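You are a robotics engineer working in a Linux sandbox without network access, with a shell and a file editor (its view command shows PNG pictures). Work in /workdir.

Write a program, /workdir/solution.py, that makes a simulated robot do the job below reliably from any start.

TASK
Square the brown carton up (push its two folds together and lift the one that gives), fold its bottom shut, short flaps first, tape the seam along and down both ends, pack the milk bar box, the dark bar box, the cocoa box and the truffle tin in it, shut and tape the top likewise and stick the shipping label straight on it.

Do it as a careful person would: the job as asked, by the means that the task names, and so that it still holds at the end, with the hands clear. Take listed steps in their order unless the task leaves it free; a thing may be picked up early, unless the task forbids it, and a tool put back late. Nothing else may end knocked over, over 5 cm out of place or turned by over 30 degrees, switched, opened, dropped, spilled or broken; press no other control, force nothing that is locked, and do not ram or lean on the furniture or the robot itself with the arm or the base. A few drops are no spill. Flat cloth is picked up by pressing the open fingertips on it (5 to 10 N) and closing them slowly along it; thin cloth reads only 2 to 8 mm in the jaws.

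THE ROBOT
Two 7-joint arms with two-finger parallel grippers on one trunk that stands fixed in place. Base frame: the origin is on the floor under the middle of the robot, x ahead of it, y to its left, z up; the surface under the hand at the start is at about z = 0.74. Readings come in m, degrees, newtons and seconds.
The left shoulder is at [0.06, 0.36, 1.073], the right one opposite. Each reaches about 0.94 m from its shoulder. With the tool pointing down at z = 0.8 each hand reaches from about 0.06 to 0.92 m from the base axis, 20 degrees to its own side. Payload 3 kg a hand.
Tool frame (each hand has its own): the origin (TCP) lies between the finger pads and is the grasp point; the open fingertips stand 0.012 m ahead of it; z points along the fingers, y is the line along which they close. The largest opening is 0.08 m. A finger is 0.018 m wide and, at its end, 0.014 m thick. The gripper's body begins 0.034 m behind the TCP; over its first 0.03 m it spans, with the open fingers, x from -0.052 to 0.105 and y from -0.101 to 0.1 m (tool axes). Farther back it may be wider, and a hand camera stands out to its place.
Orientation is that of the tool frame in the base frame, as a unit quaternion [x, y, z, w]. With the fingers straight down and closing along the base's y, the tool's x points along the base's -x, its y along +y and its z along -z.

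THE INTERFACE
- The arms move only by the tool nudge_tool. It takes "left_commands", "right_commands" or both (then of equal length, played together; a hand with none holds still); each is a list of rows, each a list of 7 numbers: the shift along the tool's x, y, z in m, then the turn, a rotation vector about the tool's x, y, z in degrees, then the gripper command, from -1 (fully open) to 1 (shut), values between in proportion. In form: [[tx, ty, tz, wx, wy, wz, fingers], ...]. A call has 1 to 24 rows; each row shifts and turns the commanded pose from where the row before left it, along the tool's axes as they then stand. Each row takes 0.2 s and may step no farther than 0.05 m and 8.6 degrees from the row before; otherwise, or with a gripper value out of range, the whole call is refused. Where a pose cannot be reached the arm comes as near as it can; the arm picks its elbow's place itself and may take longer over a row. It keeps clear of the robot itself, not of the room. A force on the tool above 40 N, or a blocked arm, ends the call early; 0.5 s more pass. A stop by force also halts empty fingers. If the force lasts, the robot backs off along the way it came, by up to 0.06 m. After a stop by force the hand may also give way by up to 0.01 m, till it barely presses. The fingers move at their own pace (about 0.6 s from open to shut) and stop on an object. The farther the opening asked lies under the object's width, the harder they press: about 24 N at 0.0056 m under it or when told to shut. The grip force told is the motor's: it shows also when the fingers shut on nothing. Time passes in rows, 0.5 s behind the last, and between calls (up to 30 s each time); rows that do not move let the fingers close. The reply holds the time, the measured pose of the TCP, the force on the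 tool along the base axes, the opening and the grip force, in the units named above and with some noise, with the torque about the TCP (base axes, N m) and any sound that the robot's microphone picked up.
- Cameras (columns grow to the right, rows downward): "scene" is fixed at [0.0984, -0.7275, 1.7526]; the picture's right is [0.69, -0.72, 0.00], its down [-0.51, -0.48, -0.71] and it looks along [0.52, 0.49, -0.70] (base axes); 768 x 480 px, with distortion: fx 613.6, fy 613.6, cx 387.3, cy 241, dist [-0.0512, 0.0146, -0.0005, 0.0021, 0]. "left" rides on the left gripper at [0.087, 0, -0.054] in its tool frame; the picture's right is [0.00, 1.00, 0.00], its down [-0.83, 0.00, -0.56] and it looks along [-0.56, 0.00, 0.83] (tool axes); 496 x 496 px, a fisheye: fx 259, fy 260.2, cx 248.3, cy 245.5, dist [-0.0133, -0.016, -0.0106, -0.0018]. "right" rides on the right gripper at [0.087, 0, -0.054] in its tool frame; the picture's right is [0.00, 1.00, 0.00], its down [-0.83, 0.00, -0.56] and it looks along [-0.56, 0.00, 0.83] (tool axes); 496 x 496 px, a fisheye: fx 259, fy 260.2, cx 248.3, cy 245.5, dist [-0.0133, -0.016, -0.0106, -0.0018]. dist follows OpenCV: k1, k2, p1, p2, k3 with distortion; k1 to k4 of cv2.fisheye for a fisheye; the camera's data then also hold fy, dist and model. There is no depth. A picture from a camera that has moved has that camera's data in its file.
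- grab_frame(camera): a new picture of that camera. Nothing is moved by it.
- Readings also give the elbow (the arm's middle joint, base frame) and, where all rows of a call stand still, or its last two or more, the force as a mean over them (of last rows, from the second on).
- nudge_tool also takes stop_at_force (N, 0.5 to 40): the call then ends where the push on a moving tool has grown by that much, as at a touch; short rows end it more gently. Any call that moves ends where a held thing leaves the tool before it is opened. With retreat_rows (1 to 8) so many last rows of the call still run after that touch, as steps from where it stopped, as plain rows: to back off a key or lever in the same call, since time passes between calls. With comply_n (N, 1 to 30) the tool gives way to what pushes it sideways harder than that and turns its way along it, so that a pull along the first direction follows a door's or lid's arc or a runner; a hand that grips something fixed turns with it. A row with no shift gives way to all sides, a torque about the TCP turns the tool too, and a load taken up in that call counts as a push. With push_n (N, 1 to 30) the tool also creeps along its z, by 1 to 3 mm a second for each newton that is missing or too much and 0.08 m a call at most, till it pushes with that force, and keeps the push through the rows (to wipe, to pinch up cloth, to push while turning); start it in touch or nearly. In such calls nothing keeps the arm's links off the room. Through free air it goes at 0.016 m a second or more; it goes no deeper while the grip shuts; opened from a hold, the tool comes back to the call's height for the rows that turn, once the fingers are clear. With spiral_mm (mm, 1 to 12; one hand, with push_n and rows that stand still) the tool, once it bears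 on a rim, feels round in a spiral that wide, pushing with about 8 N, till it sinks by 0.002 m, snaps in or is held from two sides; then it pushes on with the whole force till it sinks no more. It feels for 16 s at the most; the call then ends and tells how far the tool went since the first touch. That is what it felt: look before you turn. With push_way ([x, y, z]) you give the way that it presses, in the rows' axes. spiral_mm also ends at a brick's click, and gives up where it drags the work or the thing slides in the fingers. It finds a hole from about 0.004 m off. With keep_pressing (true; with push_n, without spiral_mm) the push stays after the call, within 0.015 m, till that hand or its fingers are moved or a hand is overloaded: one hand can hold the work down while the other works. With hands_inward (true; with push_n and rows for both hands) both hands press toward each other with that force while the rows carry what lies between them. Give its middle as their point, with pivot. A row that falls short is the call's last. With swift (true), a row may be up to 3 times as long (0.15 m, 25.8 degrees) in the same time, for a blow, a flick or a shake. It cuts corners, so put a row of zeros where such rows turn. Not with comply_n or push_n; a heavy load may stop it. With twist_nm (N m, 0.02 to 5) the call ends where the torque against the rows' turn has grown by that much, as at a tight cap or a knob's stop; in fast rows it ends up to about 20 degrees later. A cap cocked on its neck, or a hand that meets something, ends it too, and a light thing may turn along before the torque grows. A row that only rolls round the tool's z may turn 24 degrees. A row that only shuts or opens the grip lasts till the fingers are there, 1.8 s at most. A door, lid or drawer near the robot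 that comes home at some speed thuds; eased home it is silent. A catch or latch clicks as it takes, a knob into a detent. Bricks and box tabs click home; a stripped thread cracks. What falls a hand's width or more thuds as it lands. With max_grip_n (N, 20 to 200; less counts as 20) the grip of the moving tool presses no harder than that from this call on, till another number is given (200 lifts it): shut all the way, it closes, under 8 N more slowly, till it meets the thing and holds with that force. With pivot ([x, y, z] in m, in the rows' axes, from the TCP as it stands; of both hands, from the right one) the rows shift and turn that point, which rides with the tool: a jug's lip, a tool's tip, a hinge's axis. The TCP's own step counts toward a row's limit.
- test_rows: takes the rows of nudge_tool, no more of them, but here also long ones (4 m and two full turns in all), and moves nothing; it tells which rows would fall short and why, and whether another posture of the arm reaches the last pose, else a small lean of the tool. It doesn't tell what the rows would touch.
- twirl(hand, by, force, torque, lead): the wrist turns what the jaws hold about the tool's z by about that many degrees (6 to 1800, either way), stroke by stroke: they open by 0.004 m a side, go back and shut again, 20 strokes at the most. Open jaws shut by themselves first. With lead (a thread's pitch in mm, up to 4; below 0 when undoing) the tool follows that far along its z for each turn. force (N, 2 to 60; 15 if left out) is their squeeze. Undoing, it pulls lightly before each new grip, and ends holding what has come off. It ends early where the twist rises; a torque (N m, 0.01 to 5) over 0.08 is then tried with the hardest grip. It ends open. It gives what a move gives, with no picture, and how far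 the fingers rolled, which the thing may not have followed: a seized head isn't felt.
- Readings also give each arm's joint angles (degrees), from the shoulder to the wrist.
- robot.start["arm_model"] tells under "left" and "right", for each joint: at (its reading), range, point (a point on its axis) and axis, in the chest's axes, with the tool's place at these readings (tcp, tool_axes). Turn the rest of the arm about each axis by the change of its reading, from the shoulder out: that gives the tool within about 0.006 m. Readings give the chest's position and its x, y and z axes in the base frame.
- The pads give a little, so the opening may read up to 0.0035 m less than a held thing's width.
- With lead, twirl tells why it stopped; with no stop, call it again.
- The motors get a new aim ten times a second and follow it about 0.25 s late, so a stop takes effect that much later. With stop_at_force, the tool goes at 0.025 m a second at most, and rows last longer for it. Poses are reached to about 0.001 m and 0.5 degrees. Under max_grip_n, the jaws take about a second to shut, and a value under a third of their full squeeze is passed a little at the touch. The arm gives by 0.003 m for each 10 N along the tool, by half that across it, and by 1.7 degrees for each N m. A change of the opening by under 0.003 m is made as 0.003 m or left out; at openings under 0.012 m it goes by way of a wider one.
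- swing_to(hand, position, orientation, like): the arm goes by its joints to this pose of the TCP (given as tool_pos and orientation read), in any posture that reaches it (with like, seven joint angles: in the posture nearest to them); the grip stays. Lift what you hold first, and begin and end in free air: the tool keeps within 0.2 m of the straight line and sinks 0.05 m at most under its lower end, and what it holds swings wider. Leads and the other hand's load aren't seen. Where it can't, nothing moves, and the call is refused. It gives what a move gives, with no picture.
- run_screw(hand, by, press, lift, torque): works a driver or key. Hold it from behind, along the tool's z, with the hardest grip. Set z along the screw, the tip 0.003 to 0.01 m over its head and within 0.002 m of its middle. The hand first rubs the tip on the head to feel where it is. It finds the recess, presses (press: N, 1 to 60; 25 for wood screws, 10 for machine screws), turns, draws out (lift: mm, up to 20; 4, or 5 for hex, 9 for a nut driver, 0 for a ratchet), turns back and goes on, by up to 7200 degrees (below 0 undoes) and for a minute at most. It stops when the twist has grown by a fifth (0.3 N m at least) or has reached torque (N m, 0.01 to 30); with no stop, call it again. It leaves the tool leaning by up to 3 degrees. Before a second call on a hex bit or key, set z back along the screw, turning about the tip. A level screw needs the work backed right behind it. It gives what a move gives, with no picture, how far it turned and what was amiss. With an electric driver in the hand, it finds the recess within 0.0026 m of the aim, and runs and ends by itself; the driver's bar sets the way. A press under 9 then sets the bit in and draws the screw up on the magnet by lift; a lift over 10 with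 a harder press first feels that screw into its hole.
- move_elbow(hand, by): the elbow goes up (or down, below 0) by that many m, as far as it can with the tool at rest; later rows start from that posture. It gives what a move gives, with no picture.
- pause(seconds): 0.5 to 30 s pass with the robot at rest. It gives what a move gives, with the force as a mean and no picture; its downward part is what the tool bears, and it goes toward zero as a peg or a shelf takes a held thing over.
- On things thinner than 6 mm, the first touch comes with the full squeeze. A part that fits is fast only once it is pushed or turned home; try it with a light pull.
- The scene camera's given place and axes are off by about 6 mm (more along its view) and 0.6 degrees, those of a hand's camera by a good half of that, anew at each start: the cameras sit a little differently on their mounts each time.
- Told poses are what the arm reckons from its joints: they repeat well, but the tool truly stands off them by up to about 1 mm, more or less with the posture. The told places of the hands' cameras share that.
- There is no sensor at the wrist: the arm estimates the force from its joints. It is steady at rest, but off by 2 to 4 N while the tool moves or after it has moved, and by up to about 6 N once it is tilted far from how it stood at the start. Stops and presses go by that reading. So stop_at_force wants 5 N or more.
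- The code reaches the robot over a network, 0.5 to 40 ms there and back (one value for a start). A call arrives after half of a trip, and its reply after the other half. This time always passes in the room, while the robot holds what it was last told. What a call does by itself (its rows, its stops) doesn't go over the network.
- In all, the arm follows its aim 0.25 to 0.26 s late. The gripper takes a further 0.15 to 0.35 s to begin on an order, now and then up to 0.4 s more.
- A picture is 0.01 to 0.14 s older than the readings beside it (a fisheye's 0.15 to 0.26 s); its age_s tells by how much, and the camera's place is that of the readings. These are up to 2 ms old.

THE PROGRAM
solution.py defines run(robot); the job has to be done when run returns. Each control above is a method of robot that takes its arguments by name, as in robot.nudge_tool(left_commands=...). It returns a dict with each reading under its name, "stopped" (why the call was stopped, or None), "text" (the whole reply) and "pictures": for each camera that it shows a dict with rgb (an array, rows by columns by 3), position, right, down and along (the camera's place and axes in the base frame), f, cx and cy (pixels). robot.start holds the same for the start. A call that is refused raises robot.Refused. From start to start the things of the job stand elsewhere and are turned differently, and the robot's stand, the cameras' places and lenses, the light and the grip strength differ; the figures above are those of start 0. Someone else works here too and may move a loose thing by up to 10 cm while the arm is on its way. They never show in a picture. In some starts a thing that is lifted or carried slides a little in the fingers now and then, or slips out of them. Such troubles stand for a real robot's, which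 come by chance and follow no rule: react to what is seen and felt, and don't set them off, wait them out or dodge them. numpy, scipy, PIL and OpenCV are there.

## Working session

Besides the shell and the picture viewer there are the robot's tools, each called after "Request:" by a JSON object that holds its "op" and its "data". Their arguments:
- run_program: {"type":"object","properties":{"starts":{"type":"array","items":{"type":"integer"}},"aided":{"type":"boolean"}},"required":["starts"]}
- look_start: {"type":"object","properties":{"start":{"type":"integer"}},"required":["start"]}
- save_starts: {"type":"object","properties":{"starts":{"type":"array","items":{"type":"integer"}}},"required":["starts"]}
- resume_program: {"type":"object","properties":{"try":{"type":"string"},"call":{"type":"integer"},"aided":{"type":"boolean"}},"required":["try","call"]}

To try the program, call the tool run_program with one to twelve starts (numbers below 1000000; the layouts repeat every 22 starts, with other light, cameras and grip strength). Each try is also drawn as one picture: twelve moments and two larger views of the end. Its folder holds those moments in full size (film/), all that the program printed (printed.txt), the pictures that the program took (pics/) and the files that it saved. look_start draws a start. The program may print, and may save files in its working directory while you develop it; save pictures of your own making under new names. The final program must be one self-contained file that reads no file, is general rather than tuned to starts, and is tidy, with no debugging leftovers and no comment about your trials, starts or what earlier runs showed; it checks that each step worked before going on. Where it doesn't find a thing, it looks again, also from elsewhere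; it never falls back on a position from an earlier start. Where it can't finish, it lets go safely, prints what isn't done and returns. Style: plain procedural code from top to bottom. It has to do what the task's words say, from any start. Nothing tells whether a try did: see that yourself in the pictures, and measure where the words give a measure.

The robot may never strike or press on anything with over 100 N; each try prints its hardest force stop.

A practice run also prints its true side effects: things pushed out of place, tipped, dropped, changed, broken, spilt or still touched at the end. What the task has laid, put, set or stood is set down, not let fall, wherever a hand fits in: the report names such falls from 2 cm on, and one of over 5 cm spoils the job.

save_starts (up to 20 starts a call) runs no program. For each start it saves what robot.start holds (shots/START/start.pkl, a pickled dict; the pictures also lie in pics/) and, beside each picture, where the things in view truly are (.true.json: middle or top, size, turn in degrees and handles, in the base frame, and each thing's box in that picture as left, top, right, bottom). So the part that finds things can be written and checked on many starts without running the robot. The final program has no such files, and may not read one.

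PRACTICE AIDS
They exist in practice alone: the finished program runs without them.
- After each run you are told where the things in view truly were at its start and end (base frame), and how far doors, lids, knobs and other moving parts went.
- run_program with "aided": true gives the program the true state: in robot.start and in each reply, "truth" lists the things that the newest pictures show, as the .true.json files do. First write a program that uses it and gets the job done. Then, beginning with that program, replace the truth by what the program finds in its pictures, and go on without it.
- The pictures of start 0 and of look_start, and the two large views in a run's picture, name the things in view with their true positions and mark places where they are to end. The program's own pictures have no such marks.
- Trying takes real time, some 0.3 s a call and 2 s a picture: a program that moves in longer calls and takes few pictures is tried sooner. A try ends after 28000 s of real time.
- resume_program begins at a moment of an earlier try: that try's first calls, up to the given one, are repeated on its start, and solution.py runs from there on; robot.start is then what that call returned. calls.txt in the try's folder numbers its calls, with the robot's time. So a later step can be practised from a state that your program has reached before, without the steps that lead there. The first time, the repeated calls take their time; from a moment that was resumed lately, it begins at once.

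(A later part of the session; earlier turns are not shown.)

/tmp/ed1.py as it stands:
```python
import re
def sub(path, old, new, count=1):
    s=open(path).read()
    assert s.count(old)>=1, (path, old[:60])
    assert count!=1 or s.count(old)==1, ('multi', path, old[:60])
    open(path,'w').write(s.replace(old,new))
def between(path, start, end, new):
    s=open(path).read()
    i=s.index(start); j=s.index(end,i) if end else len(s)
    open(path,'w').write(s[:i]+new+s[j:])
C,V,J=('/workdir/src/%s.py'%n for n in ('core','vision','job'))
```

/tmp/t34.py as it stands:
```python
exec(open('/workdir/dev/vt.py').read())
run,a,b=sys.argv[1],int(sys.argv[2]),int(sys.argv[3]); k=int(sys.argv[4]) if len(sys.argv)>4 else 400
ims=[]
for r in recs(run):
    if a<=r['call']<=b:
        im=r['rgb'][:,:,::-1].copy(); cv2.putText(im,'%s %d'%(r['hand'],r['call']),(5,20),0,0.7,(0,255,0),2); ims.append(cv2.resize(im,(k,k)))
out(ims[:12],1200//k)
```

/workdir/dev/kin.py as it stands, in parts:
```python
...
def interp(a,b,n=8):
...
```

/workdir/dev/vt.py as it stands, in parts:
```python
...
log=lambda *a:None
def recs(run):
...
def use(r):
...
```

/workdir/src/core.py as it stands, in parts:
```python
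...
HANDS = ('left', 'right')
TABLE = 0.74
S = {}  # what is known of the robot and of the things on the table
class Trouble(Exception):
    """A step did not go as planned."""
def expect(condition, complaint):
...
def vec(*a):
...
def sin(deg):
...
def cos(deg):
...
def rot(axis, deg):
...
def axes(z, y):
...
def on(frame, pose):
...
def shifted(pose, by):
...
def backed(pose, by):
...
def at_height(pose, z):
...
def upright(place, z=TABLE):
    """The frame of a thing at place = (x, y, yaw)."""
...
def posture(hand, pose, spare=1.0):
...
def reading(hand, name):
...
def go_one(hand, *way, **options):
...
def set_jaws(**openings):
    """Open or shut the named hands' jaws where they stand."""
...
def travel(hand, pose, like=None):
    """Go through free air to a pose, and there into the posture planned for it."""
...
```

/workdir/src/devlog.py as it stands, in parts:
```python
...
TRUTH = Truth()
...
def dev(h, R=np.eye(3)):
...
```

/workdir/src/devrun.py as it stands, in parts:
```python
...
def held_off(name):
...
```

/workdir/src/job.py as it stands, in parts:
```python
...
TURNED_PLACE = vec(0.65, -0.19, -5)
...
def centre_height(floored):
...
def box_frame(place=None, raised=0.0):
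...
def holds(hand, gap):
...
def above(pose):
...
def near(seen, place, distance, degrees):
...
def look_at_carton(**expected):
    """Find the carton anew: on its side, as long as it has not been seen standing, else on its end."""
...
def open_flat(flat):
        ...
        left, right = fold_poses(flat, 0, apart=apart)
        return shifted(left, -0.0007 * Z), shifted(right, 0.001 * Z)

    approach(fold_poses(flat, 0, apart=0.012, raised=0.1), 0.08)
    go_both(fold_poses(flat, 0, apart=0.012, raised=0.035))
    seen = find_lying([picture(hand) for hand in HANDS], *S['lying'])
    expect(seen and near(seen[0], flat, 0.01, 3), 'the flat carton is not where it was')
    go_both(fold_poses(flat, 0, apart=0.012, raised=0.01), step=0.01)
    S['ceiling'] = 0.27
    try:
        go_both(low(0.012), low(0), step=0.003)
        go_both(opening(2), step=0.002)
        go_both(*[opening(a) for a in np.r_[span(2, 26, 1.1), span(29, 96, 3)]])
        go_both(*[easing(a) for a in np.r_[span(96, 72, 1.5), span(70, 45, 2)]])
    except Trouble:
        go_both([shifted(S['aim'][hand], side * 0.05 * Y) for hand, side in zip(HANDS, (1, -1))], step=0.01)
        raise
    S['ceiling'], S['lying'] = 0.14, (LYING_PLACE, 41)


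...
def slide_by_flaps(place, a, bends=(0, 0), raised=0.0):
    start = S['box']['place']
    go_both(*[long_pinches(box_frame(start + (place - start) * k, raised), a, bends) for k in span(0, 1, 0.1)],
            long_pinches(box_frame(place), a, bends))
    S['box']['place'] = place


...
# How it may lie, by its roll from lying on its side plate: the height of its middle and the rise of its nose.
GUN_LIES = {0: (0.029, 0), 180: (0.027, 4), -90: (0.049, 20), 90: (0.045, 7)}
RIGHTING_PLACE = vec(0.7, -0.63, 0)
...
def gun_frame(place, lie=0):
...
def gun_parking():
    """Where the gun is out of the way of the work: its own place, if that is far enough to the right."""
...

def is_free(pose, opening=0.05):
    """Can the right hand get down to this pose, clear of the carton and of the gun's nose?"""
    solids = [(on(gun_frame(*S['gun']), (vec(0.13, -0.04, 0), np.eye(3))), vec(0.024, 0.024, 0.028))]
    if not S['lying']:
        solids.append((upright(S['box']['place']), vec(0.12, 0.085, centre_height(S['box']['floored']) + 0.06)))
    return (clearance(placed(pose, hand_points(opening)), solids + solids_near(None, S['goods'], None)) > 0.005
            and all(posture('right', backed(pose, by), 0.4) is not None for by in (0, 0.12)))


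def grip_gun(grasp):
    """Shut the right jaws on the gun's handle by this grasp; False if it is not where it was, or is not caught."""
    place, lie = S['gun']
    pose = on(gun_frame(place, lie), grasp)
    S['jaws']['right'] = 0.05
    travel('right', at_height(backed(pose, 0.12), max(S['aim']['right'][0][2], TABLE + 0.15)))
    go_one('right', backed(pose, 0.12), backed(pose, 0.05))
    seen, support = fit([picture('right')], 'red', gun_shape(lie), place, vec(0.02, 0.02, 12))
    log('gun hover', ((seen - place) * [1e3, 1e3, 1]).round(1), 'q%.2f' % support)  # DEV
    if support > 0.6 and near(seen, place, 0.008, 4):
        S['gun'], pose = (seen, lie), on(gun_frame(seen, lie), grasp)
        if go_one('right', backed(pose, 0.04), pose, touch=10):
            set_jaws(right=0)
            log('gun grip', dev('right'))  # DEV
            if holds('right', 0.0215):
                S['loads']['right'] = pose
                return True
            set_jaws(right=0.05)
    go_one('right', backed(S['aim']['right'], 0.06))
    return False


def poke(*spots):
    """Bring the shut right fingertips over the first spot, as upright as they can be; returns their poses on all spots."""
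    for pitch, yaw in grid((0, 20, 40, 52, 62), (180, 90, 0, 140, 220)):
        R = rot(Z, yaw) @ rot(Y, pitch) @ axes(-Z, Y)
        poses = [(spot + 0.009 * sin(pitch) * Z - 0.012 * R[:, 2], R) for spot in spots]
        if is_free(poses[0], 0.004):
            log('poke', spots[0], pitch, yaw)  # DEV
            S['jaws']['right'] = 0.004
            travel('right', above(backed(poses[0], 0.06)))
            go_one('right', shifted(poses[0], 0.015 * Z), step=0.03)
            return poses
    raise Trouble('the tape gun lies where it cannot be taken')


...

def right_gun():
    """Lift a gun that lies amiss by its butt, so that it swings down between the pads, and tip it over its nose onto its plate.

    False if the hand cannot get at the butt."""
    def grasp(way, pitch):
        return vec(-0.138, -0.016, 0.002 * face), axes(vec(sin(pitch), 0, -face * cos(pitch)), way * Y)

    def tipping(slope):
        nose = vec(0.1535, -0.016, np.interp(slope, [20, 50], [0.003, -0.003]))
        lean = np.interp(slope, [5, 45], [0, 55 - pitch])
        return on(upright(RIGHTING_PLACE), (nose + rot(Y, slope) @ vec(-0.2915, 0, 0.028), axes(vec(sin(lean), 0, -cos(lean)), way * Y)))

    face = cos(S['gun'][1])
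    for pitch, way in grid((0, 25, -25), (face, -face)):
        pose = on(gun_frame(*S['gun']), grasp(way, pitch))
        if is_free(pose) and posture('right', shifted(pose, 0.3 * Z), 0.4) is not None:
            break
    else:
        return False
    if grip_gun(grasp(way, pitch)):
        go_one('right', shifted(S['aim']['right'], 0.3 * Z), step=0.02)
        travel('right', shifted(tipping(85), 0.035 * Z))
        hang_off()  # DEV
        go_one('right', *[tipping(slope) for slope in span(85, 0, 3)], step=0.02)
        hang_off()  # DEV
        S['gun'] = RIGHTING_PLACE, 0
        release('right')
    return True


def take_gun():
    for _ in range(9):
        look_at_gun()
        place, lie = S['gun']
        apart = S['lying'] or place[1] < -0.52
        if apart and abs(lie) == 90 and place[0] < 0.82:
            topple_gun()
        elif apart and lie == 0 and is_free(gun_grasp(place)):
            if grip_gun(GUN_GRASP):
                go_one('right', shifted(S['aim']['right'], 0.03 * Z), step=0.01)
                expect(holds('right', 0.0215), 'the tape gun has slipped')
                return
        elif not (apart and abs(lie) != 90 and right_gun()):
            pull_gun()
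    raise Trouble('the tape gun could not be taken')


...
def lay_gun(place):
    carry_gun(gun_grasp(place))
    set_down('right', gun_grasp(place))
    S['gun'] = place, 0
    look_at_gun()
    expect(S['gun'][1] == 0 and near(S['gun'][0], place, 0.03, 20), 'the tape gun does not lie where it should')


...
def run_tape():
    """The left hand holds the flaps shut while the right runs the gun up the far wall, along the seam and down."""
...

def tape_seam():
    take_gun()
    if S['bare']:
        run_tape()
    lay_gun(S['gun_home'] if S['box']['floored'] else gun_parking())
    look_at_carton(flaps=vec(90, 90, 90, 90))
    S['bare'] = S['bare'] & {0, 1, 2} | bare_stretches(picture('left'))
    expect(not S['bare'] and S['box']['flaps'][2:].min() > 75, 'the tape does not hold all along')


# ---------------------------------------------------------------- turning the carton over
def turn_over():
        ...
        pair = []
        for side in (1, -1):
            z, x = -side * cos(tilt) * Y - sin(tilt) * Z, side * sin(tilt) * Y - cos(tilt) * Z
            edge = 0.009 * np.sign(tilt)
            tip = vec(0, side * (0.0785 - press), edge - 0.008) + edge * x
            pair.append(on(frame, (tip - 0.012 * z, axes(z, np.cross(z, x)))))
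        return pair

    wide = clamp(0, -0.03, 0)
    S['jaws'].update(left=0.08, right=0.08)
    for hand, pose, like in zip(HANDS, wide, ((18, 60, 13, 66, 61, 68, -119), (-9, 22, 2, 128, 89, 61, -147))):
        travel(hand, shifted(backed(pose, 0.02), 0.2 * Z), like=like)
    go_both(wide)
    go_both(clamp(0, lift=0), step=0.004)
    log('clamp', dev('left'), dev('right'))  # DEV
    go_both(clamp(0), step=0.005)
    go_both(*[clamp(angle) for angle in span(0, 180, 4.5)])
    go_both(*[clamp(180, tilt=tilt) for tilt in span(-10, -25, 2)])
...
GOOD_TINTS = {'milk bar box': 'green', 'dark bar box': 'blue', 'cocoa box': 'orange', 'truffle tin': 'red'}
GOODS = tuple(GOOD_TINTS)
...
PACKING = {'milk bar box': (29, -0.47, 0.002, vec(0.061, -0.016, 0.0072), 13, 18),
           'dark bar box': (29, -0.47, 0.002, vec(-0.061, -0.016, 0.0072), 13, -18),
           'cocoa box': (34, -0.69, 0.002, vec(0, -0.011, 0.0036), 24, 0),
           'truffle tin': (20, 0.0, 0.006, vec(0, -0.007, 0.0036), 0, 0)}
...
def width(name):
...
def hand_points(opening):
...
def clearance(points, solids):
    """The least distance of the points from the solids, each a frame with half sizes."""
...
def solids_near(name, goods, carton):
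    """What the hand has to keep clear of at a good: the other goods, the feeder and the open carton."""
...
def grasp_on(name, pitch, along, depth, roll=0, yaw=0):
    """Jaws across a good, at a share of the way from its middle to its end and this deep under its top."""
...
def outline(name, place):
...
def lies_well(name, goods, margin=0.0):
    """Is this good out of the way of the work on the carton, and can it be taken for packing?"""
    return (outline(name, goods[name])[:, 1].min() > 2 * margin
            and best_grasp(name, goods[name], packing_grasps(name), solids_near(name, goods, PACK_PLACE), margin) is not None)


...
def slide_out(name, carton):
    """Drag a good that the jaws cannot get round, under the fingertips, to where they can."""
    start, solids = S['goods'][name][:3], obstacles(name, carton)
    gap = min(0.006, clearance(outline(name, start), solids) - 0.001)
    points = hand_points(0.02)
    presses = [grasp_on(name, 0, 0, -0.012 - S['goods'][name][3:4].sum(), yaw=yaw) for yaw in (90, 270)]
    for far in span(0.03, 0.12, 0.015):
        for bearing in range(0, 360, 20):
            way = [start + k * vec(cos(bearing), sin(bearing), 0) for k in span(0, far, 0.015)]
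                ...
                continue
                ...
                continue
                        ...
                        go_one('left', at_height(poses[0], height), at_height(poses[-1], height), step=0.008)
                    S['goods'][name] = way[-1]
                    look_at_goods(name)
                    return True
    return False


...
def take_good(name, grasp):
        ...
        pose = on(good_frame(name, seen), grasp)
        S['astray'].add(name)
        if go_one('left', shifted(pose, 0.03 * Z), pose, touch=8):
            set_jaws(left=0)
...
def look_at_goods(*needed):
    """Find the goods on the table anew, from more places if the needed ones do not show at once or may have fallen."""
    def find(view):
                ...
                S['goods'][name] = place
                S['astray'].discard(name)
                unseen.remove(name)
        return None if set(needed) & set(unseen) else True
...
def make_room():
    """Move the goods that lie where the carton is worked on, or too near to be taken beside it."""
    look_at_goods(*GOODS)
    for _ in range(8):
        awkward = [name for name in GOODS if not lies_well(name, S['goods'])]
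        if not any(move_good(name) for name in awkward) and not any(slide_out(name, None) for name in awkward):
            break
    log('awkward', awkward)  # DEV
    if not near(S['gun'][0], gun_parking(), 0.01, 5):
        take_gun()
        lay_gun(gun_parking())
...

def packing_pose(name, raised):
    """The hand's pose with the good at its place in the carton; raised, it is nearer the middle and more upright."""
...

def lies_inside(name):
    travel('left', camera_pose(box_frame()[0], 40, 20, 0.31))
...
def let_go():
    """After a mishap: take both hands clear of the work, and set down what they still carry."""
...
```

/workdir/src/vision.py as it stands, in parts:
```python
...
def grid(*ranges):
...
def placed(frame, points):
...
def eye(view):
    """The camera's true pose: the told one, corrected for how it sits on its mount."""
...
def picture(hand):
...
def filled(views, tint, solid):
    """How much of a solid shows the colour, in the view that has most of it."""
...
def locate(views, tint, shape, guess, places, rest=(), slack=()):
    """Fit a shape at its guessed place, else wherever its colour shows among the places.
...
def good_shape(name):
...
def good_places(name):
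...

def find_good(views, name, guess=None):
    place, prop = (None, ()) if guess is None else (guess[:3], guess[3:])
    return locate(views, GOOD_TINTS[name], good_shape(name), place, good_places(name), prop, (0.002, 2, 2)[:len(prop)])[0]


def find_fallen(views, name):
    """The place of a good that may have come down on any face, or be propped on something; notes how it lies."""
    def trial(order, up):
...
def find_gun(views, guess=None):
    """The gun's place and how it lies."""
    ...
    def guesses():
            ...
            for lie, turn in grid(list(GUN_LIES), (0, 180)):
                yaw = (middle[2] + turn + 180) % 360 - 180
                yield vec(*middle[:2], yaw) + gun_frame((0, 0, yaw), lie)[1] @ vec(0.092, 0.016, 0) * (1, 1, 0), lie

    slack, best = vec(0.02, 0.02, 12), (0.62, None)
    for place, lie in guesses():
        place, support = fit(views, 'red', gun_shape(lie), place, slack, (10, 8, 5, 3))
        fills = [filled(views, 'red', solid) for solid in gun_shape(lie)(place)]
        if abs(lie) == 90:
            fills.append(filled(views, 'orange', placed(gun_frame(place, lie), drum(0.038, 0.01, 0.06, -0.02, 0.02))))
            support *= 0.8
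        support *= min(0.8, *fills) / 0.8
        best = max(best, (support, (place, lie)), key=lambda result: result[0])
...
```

```bash
cd /workdir; cat > /tmp/e51.py <<'E'
exec(open('/tmp/ed1.py').read())
sub(V,"fills.append(filled(views, 'orange', placed","fills.append(2.2 * filled(views, 'orange', placed")
# propped goods keep their prop in a single view
between(V,"def find_good(","def find_fallen","""def find_good(views, name, guess=None):
    place, prop = (None, ()) if guess is None else (guess[:3], guess[3:])
    place = locate(views, GOOD_TINTS[name], lambda x: good_shape(name)(np.r_[x, prop]), place, good_places(name))[0]
    return None if place is None else np.r_[place, prop]


""")
between(J,"def poke(","def right_gun",'''def poke(*ways):
    """Bring the shut right fingertips, as upright as they can be, to the start of one of the ways; returns their poses along it."""
    for pitch, yaw in grid((0, 20, 40, 52, 62), (180, 90, 0, 140, 220)):
        R = rot(Z, yaw) @ rot(Y, pitch) @ axes(-Z, Y)
        for way in ways:
            poses = [(spot + 0.009 * sin(pitch) * Z - 0.012 * R[:, 2], R) for spot in way]
            if is_free(poses[0], 0.004):
                log('poke', way[0], pitch, yaw)  # DEV
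                S['jaws']['right'] = 0.004
                travel('right', above(backed(poses[0], 0.06)))
                go_one('right', shifted(poses[0], 0.015 * Z), step=0.03)
                return poses
    raise Trouble('the tape gun lies where it cannot be taken')


def pull_gun():
    """Drag a gun that the jaws cannot get at, under the fingertips, to the open part of the table."""
    place, lie = S['gun']
    start = at_height(on(gun_frame(place, lie), (vec(0.035, -0.003, 0), np.eye(3))), TABLE + 0.057)[0]
    goal = vec(0.725 + 0.055 * cos(place[2]), -0.58 + 0.03 * sin(place[2]), start[2])
    way = poke([start, np.minimum(start, (0.84, -0.56, 1)), goal])
    if not go_one('right', shifted(way[0], -0.018 * Z), touch=6):
        height = S['at']['right'][0][2] - 0.007
        go_one('right', *[at_height(pose, height) for pose in way], step=0.01)
        log('pulled', dev('right'))  # DEV
        S['gun'] = place + goal - start, lie


def topple_gun():
    """Push a gun that stands on its edge over, if it can be done toward the open part of the table."""
    frame = gun_frame(*S['gun'])
    top = at_height(on(frame, (vec(0.038, 0.01, 0), np.eye(3))), TABLE + 0.088)[0]
    side = frame[1][:, 2] * np.sign(frame[1][:, 2] @ (vec(0.74, -0.62, 0) - top))
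    go_one('right', *poke(*[(top - 0.062 * way, top + 0.035 * way) for way in (side, -side)]), step=0.01)


''')
sub(J,"""        if apart and abs(lie) == 90 and place[0] < 0.82:
""","""        if abs(lie) == 90:
""")
sub(J,"elif not (apart and abs(lie) != 90 and right_gun()):","elif not (apart and right_gun()):")
between(J,"def tape_seam","    look_at_carton(flaps=vec(90, 90, 90, 90))","""def tape_seam():
    rest = S['gun_home'] if S['box']['floored'] else gun_parking()
    if S['bare'] or 'gun' in S['astray']:
        S['astray'].add('gun')
        take_gun()
        if S['bare']:
            run_tape()
        lay_gun(rest)
        S['astray'].remove('gun')
""")
E
python3 /tmp/e51.py; cat > /tmp/t54.py <<'E'
exec(open('/workdir/dev/vt.py').read())
R=[r for r in recs('083_start40') if r['call'] in (376,380,383,386,578,581,584,592,595,598,602)]
for r in R:
    v=use(r); t=r['truth']['red tape gun']
    print(r['call'],t['centre'],t['yaw'],find_gun([v]),'%.2f'%S['support'])
E
python3 /tmp/t54.py; python3 /tmp/t34.py 083_start40 584 602
```

```text
376 [0.733, -0.451, 0.789] -96.0 (array([  0.735,  -0.45 , -94.532]), np.int64(-90)) 0.74
380 [0.733, -0.451, 0.789] -96.0 (array([  0.735,  -0.448, -94.923]), np.int64(-90)) 0.66
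383 [0.733, -0.451, 0.789] -96.0 (array([  0.734,  -0.448, -95.591]), np.int64(-90)) 0.65
386 [0.733, -0.451, 0.789] -96.0 (array([  0.732,  -0.452, -96.35 ]), np.int64(-90)) 0.79
578 [0.748, -0.403, 0.789] -94.0 None 0.62
581 [0.748, -0.403, 0.789] -94.0 (array([  0.751,  -0.399, -92.495]), np.int64(-90)) 0.65
584 [0.748, -0.403, 0.789] -94.0 (array([  0.749,  -0.403, -93.631]), np.int64(-90)) 0.80
592 [0.747, -0.456, 0.817] -93.0 None 0.62
595 [0.747, -0.456, 0.817] -93.0 None 0.62
598 [0.747, -0.456, 0.817] -93.0 None 0.62
602 [0.747, -0.456, 0.817] -93.0 None 0.62
```

View /workdir/pics/m.png

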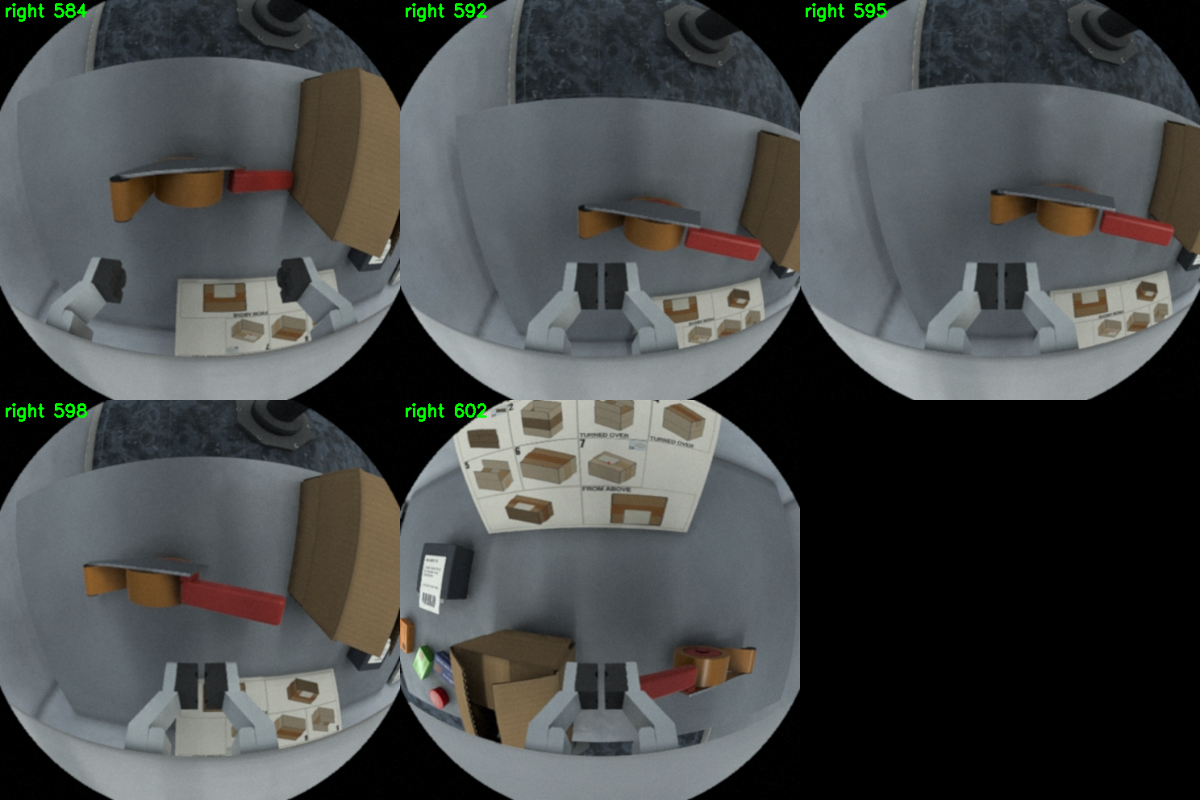

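```bash
cd /workdir; cat > /tmp/e52.py <<'E'
exec(open('/tmp/ed1.py').read())
sub(J,"90: (0.045, 7)}","90: (0.045, 7), 270: (0.077, -36)}")
sub(J,"if abs(lie) == 90:","if lie % 180:")
sub(V,"if abs(lie) == 90:","if lie % 180:")
sub(V,"""                yaw = (middle[2] + turn + 180) % 360 - 180
                yield vec(*middle[:2], yaw) + gun_frame((0, 0, yaw), lie)[1] @ vec(0.092, 0.016, 0) * (1, 1, 0), lie
""","""                yaw = (middle[2] + turn + 180) % 360 - 180
                x, y, z = placed(gun_frame((0, 0, yaw), lie), vec(-0.092, -0.016, 0))
                camera = eye(views[0])[0]
                spot = camera[:2] + (middle[:2] - camera[:2]) * (camera[2] - z) / (camera[2] - TABLE - 0.025)
                yield vec(spot[0] - x, spot[1] - y, yaw), lie
""")
between(J,"def is_free","def grip_gun",'''def gun_lies_at(place, distance, degrees):
    return S['gun'] is not None and S['gun'][1] == 0 and near(S['gun'][0], place, distance, degrees)


def is_free(pose, opening=0.05):
    """Can the right hand get down to this pose, clear of the carton, the gun's nose and a handle that stands up?"""
    frame = gun_frame(*S['gun'])
    solids = [(on(frame, (vec(0.13, -0.04, 0), np.eye(3))), vec(0.024, 0.024, 0.028))]
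    if S['gun'][1] % 180:
        solids.append((on(frame, (vec(-0.089, -0.016, 0), np.eye(3))), vec(0.07, 0.02, 0.025)))
    if not S['lying']:
        solids.append((upright(S['box']['place']), vec(0.12, 0.085, centre_height(S['box']['floored']) + 0.06)))
    return (clearance(placed(pose, hand_points(opening)), solids + solids_near(None, S['goods'], None)) > 0.005
            and all(posture('right', backed(pose, by), 0.4) is not None for by in (0, 0.12)))


''')
sub(J,"                S['loads']['right'] = pose\n","                S['loads']['right'], S['gun'] = pose, None\n")
sub(J,"expect(S['gun'][1] == 0 and near(S['gun'][0], place, 0.03, 20), ","expect(gun_lies_at(place, 0.03, 20), ")
sub(J,"    if not near(S['gun'][0], gun_parking(), 0.01, 5):\n","    if not gun_lies_at(gun_parking(), 0.01, 5):\n")
sub(J,"""    if S['bare'] or 'gun' in S['astray']:
        S['astray'].add('gun')
""","""    if S['bare'] or not gun_lies_at(rest, 0.03, 20):
""")
sub(J,"        S['astray'].remove('gun')\n","")
# goods
sub(J,"    return (outline(name, goods[name])[:, 1].min() > 2 * margin\n","    return (len(goods[name]) == 3 and outline(name, goods[name])[:, 1].min() > 2 * margin\n")
sub(J,'''"""Is this good out of the way of the work''','''"""Is this good flat on the table, out of the way of the work''')
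sub(J,"""    look_at_goods(*GOODS)
    for _ in range(8):
        awkward = [name for name in GOODS if not lies_well(name, S['goods'])]
""","""    look_at_goods(*(S['astray'] or GOODS))
    for _ in range(8):
        awkward = [name for name in GOODS if len(S['goods'][name]) > 3] or [name for name in GOODS if not lies_well(name, S['goods'])]
""")
sub(J,"""                S['astray'].discard(name)
""","""                if len(place) == 3:
                    S['astray'].discard(name)
""")
sub(J,"""                    S['goods'][name] = way[-1]
""","""                    S['astray'].add(name)
""")
sub(J,"""    start = S['box']['place']

    def clamp(""","""    start = S['box']['place']

    def clamp(""")
sub(J,"""    S['ceiling'] = 0.2
    look_at_carton(place=TURNED_PLACE, floored=True, flaps=vec(0, 0, 0, 0))
    expect(near(S['box']['place'], TURNED_PLACE, 0.035, 9), 'the carton has not come along')
""","""    S['ceiling'] = 0.2
    look_at_carton(place=TURNED_PLACE, floored=True, flaps=vec(0, 0, 0, 0))
    expect(near(S['box']['place'], TURNED_PLACE, 0.035, 9), 'the carton has not come along')
""")
E
python3 /tmp/e52.py; python3 /tmp/t54.py; cat /tmp/t32.py
```

```text
376 [0.733, -0.451, 0.789] -96.0 (array([  0.735,  -0.45 , -94.533]), np.int64(-90)) 0.74
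380 [0.733, -0.451, 0.789] -96.0 (array([  0.735,  -0.448, -94.928]), np.int64(-90)) 0.66
383 [0.733, -0.451, 0.789] -96.0 (array([  0.734,  -0.447, -95.835]), np.int64(-90)) 0.65
386 [0.733, -0.451, 0.789] -96.0 (array([  0.744,  -0.449, -91.852]), np.int64(90)) 0.74
578 [0.748, -0.403, 0.789] -94.0 (array([  0.751,  -0.399, -92.155]), np.int64(-90)) 0.62
581 [0.748, -0.403, 0.789] -94.0 (array([  0.751,  -0.398, -92.352]), np.int64(-90)) 0.65
584 [0.748, -0.403, 0.789] -94.0 (array([  0.749,  -0.403, -93.637]), np.int64(-90)) 0.80
592 [0.747, -0.456, 0.817] -93.0 (array([  0.747,  -0.456, -85.212]), np.int64(270)) 0.68
595 [0.747, -0.456, 0.817] -93.0 (array([  0.747,  -0.456, -86.849]), np.int64(270)) 0.66
598 [0.747, -0.456, 0.817] -93.0 (array([  0.746,  -0.451, -89.319]), np.int64(270)) 0.63
602 [0.747, -0.456, 0.817] -93.0 None 0.62
exec(open('/workdir/dev/vt.py').read())
ims=[]
for run in sys.argv[1:]:
    for r in recs(run):
        if r['hand']=='right' and r['jaws']>0.03 and r['tool'][0][2]>0.95 and r['phase'] in (0,1,6,16) and 'red tape gun' in r['truth']:
            t=r['truth']['red tape gun']; v=use(r); o=[]
            log=lambda *a:o.append(a[-1])
            t0=time.time(); g=find_gun([v],None)
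            tr=vec(*t['centre'][:2],t['yaw'])
            e=g and ((g[0]-tr)*vec(1e3,1e3,1)).round(1)
            if r['phase'] or g: print(run,r['call'],t['tilt'],o,'%.2f'%S['support'],g and (e,g[1]),'%.1fs'%(time.time()-t0))
```

```bash
cd /workdir; cat > /tmp/e53.py <<'E'
exec(open('/tmp/ed1.py').read())
sub(V,"            support *= 0.8\n","            support *= 0.85\n")
sub(J,"""    expect(near(S['box']['place'], TURNED_PLACE, 0.035, 9), 'the carton has not come along')
""","""    if near(S['box']['place'], start, 0.015, 5):
        S['box'].update(floored=False, flaps=vec(90, 90, 90, 90))
        raise Trouble('the carton has not come along')
""")
sub(J,"""    wide = clamp(0, -0.03, 0)
""","""    if S['box']['floored']:
        return
    wide = clamp(0, -0.03, 0)
""")
between(J,"def packing_pose","def lies_inside",'''def packing_pose(name, raised, aside):
    """The hand's pose with the good at its place in the carton, or one place aside; raised, it is nearer the middle and more upright."""
    *grasp, spot, droop, roll = PACKING[name]
    half, spot, roll = S['halves'][name], spot + 0.061 * aside * X, roll + 18 * aside
    lowest = half[0] * sin(droop) + half[1] * abs(sin(roll)) * cos(droop) + ('tin' in name) * 2 * S['halves']['cocoa box'][2]
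    spot = spot * vec(np.interp(raised, [0.01, 0.04, 0.15], [1, 0.9, 0.6]), 1, 1) + (lowest + raised - 0.0522) * Z
    R = rot(Z, -90) @ rot(Y, np.interp(raised, [0.06, 0.15], [droop, 5])) @ rot(X, np.interp(raised, [0.04, 0.15], [roll, max(roll, 3)]))
    return on(on(box_frame(), (spot, R)), grasp_on(name, *grasp))


def stow(name):
    """Lower the good that the left hand holds into the carton, until it rests low enough for the flaps to shut over it."""
    def way(*heights):
        return [packing_pose(name, height, aside) for height in heights]

    over = at_height(packing_pose(name, 0.15, 0), TABLE + 0.235)
    travel('left', (vec(0.68, 0.14, TABLE + 0.17), over[1]))
    go_one('left', (vec(0.68, 0.08, TABLE + 0.235), over[1]), over)
    for aside, most in ((0, 0.014), (-1, 0.014), (1, 0.014)) if 'tin' in name else [(0, 0.052)]:
        expect(holds('left', width(name)), 'the %s has slipped' % name)
        go_one('left', *way(0.06), step=0.02)
        go_one('left', *way(0.04, 0.01, -0.001), touch=7)
        high = S['at']['left'][0][2] - way(0)[0][0][2]
        picture('left'); log('placed', name, aside, '%.1f' % (high * 1e3), dev('left'), TRUTH[name]['centre'], TRUTH[name]['tilt']); held_off(name)  # DEV
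        if high < most:
            set_jaws(left=width(name) + 0.01)
            del S['loads']['left']
        go_one('left', *way(max(high, 0.04), 0.06), over, step=0.03)
        if high < most:
            return
    raise Trouble('the %s does not go down' % name)


''')
E
python3 /tmp/e53.py
cat > src/x8.py <<'E'


_call = call
DICE = {'rows': 10 ** 6}


def call(name, **a):
    for hand in HANDS:
        key = hand + '_commands'
        if name == 'nudge_tool' and hand in S['loads'] and key in a:
            if hand == 'left' and DICE.get('over') and S['at']['left'][0][1] < -0.05:
                DICE['rows'], DICE['over'] = int(DICE['rng'].integers(1, 8)), False
            if len(a[key]) >= DICE['rows'] and 'stop_at_force' not in a:
                n = max(1, DICE['rows']); DICE['rows'] = 10 ** 6
                a = {k: v[:n] for k, v in a.items()}
                gap = float(reading(hand, 'finger_gap'))
                a[key][-1][6] = 1 - (gap + 0.012) / 0.04
                _call(name, **a)
                log('DROP', hand, S['at'][hand][0], S['at'][hand][1][:, 2])
                _call(name, **{key: [[0, 0, 0, 0, 0, 0, a[key][-1][6]]] * 3 + [[0, 0, 0, 0, 0, 0, 1]] * 4})
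                S['aim'] = dict(S['at'])
                raise Trouble('dropped on purpose')
            DICE['rows'] -= len(a[key])
    return _call(name, **a)


_tape_seam, _run_tape, _attempt, _pack = tape_seam, run_tape, attempt, pack


def run_tape():
    if DICE['drops']:
        DICE['drops'] -= 1
        DICE['rows'] = int(DICE['rng'].integers(*ROWS))
    _run_tape()


def attempt(step, *arguments):
    DICE.setdefault('rng', np.random.default_rng(int(abs(S['at']['left'][0].sum() + S['at']['right'][0][2]) * 1e5) + SEED))
    if step is pack:
        DICE['over'] = DICE['rng'].random() < OVER
    if step is tape_seam:
        DICE['drops'] = GUN_DROPS[S['box']['floored']]
        for _ in range(3):
            before = DICE['drops']
            if _attempt(step, *arguments):
                return True
            if DICE['drops'] == before:
                break
            let_go()
        return False
    return _attempt(step, *arguments)


SEED = 0
GUN_DROPS, ROWS, OVER = (6, 0), (4, 26), 0.5
E
python3 src/mk.py vision 13 x8.py; python3 src/dry.py 3 | tail -3
```

```text
TROUBLE call:1978 < go:176 < go_one:194 < stow:1682 < pack:1714 < attempt:1834 dropped on purpose
The carton is packed, taped and labelled.
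cpu 3.4
```

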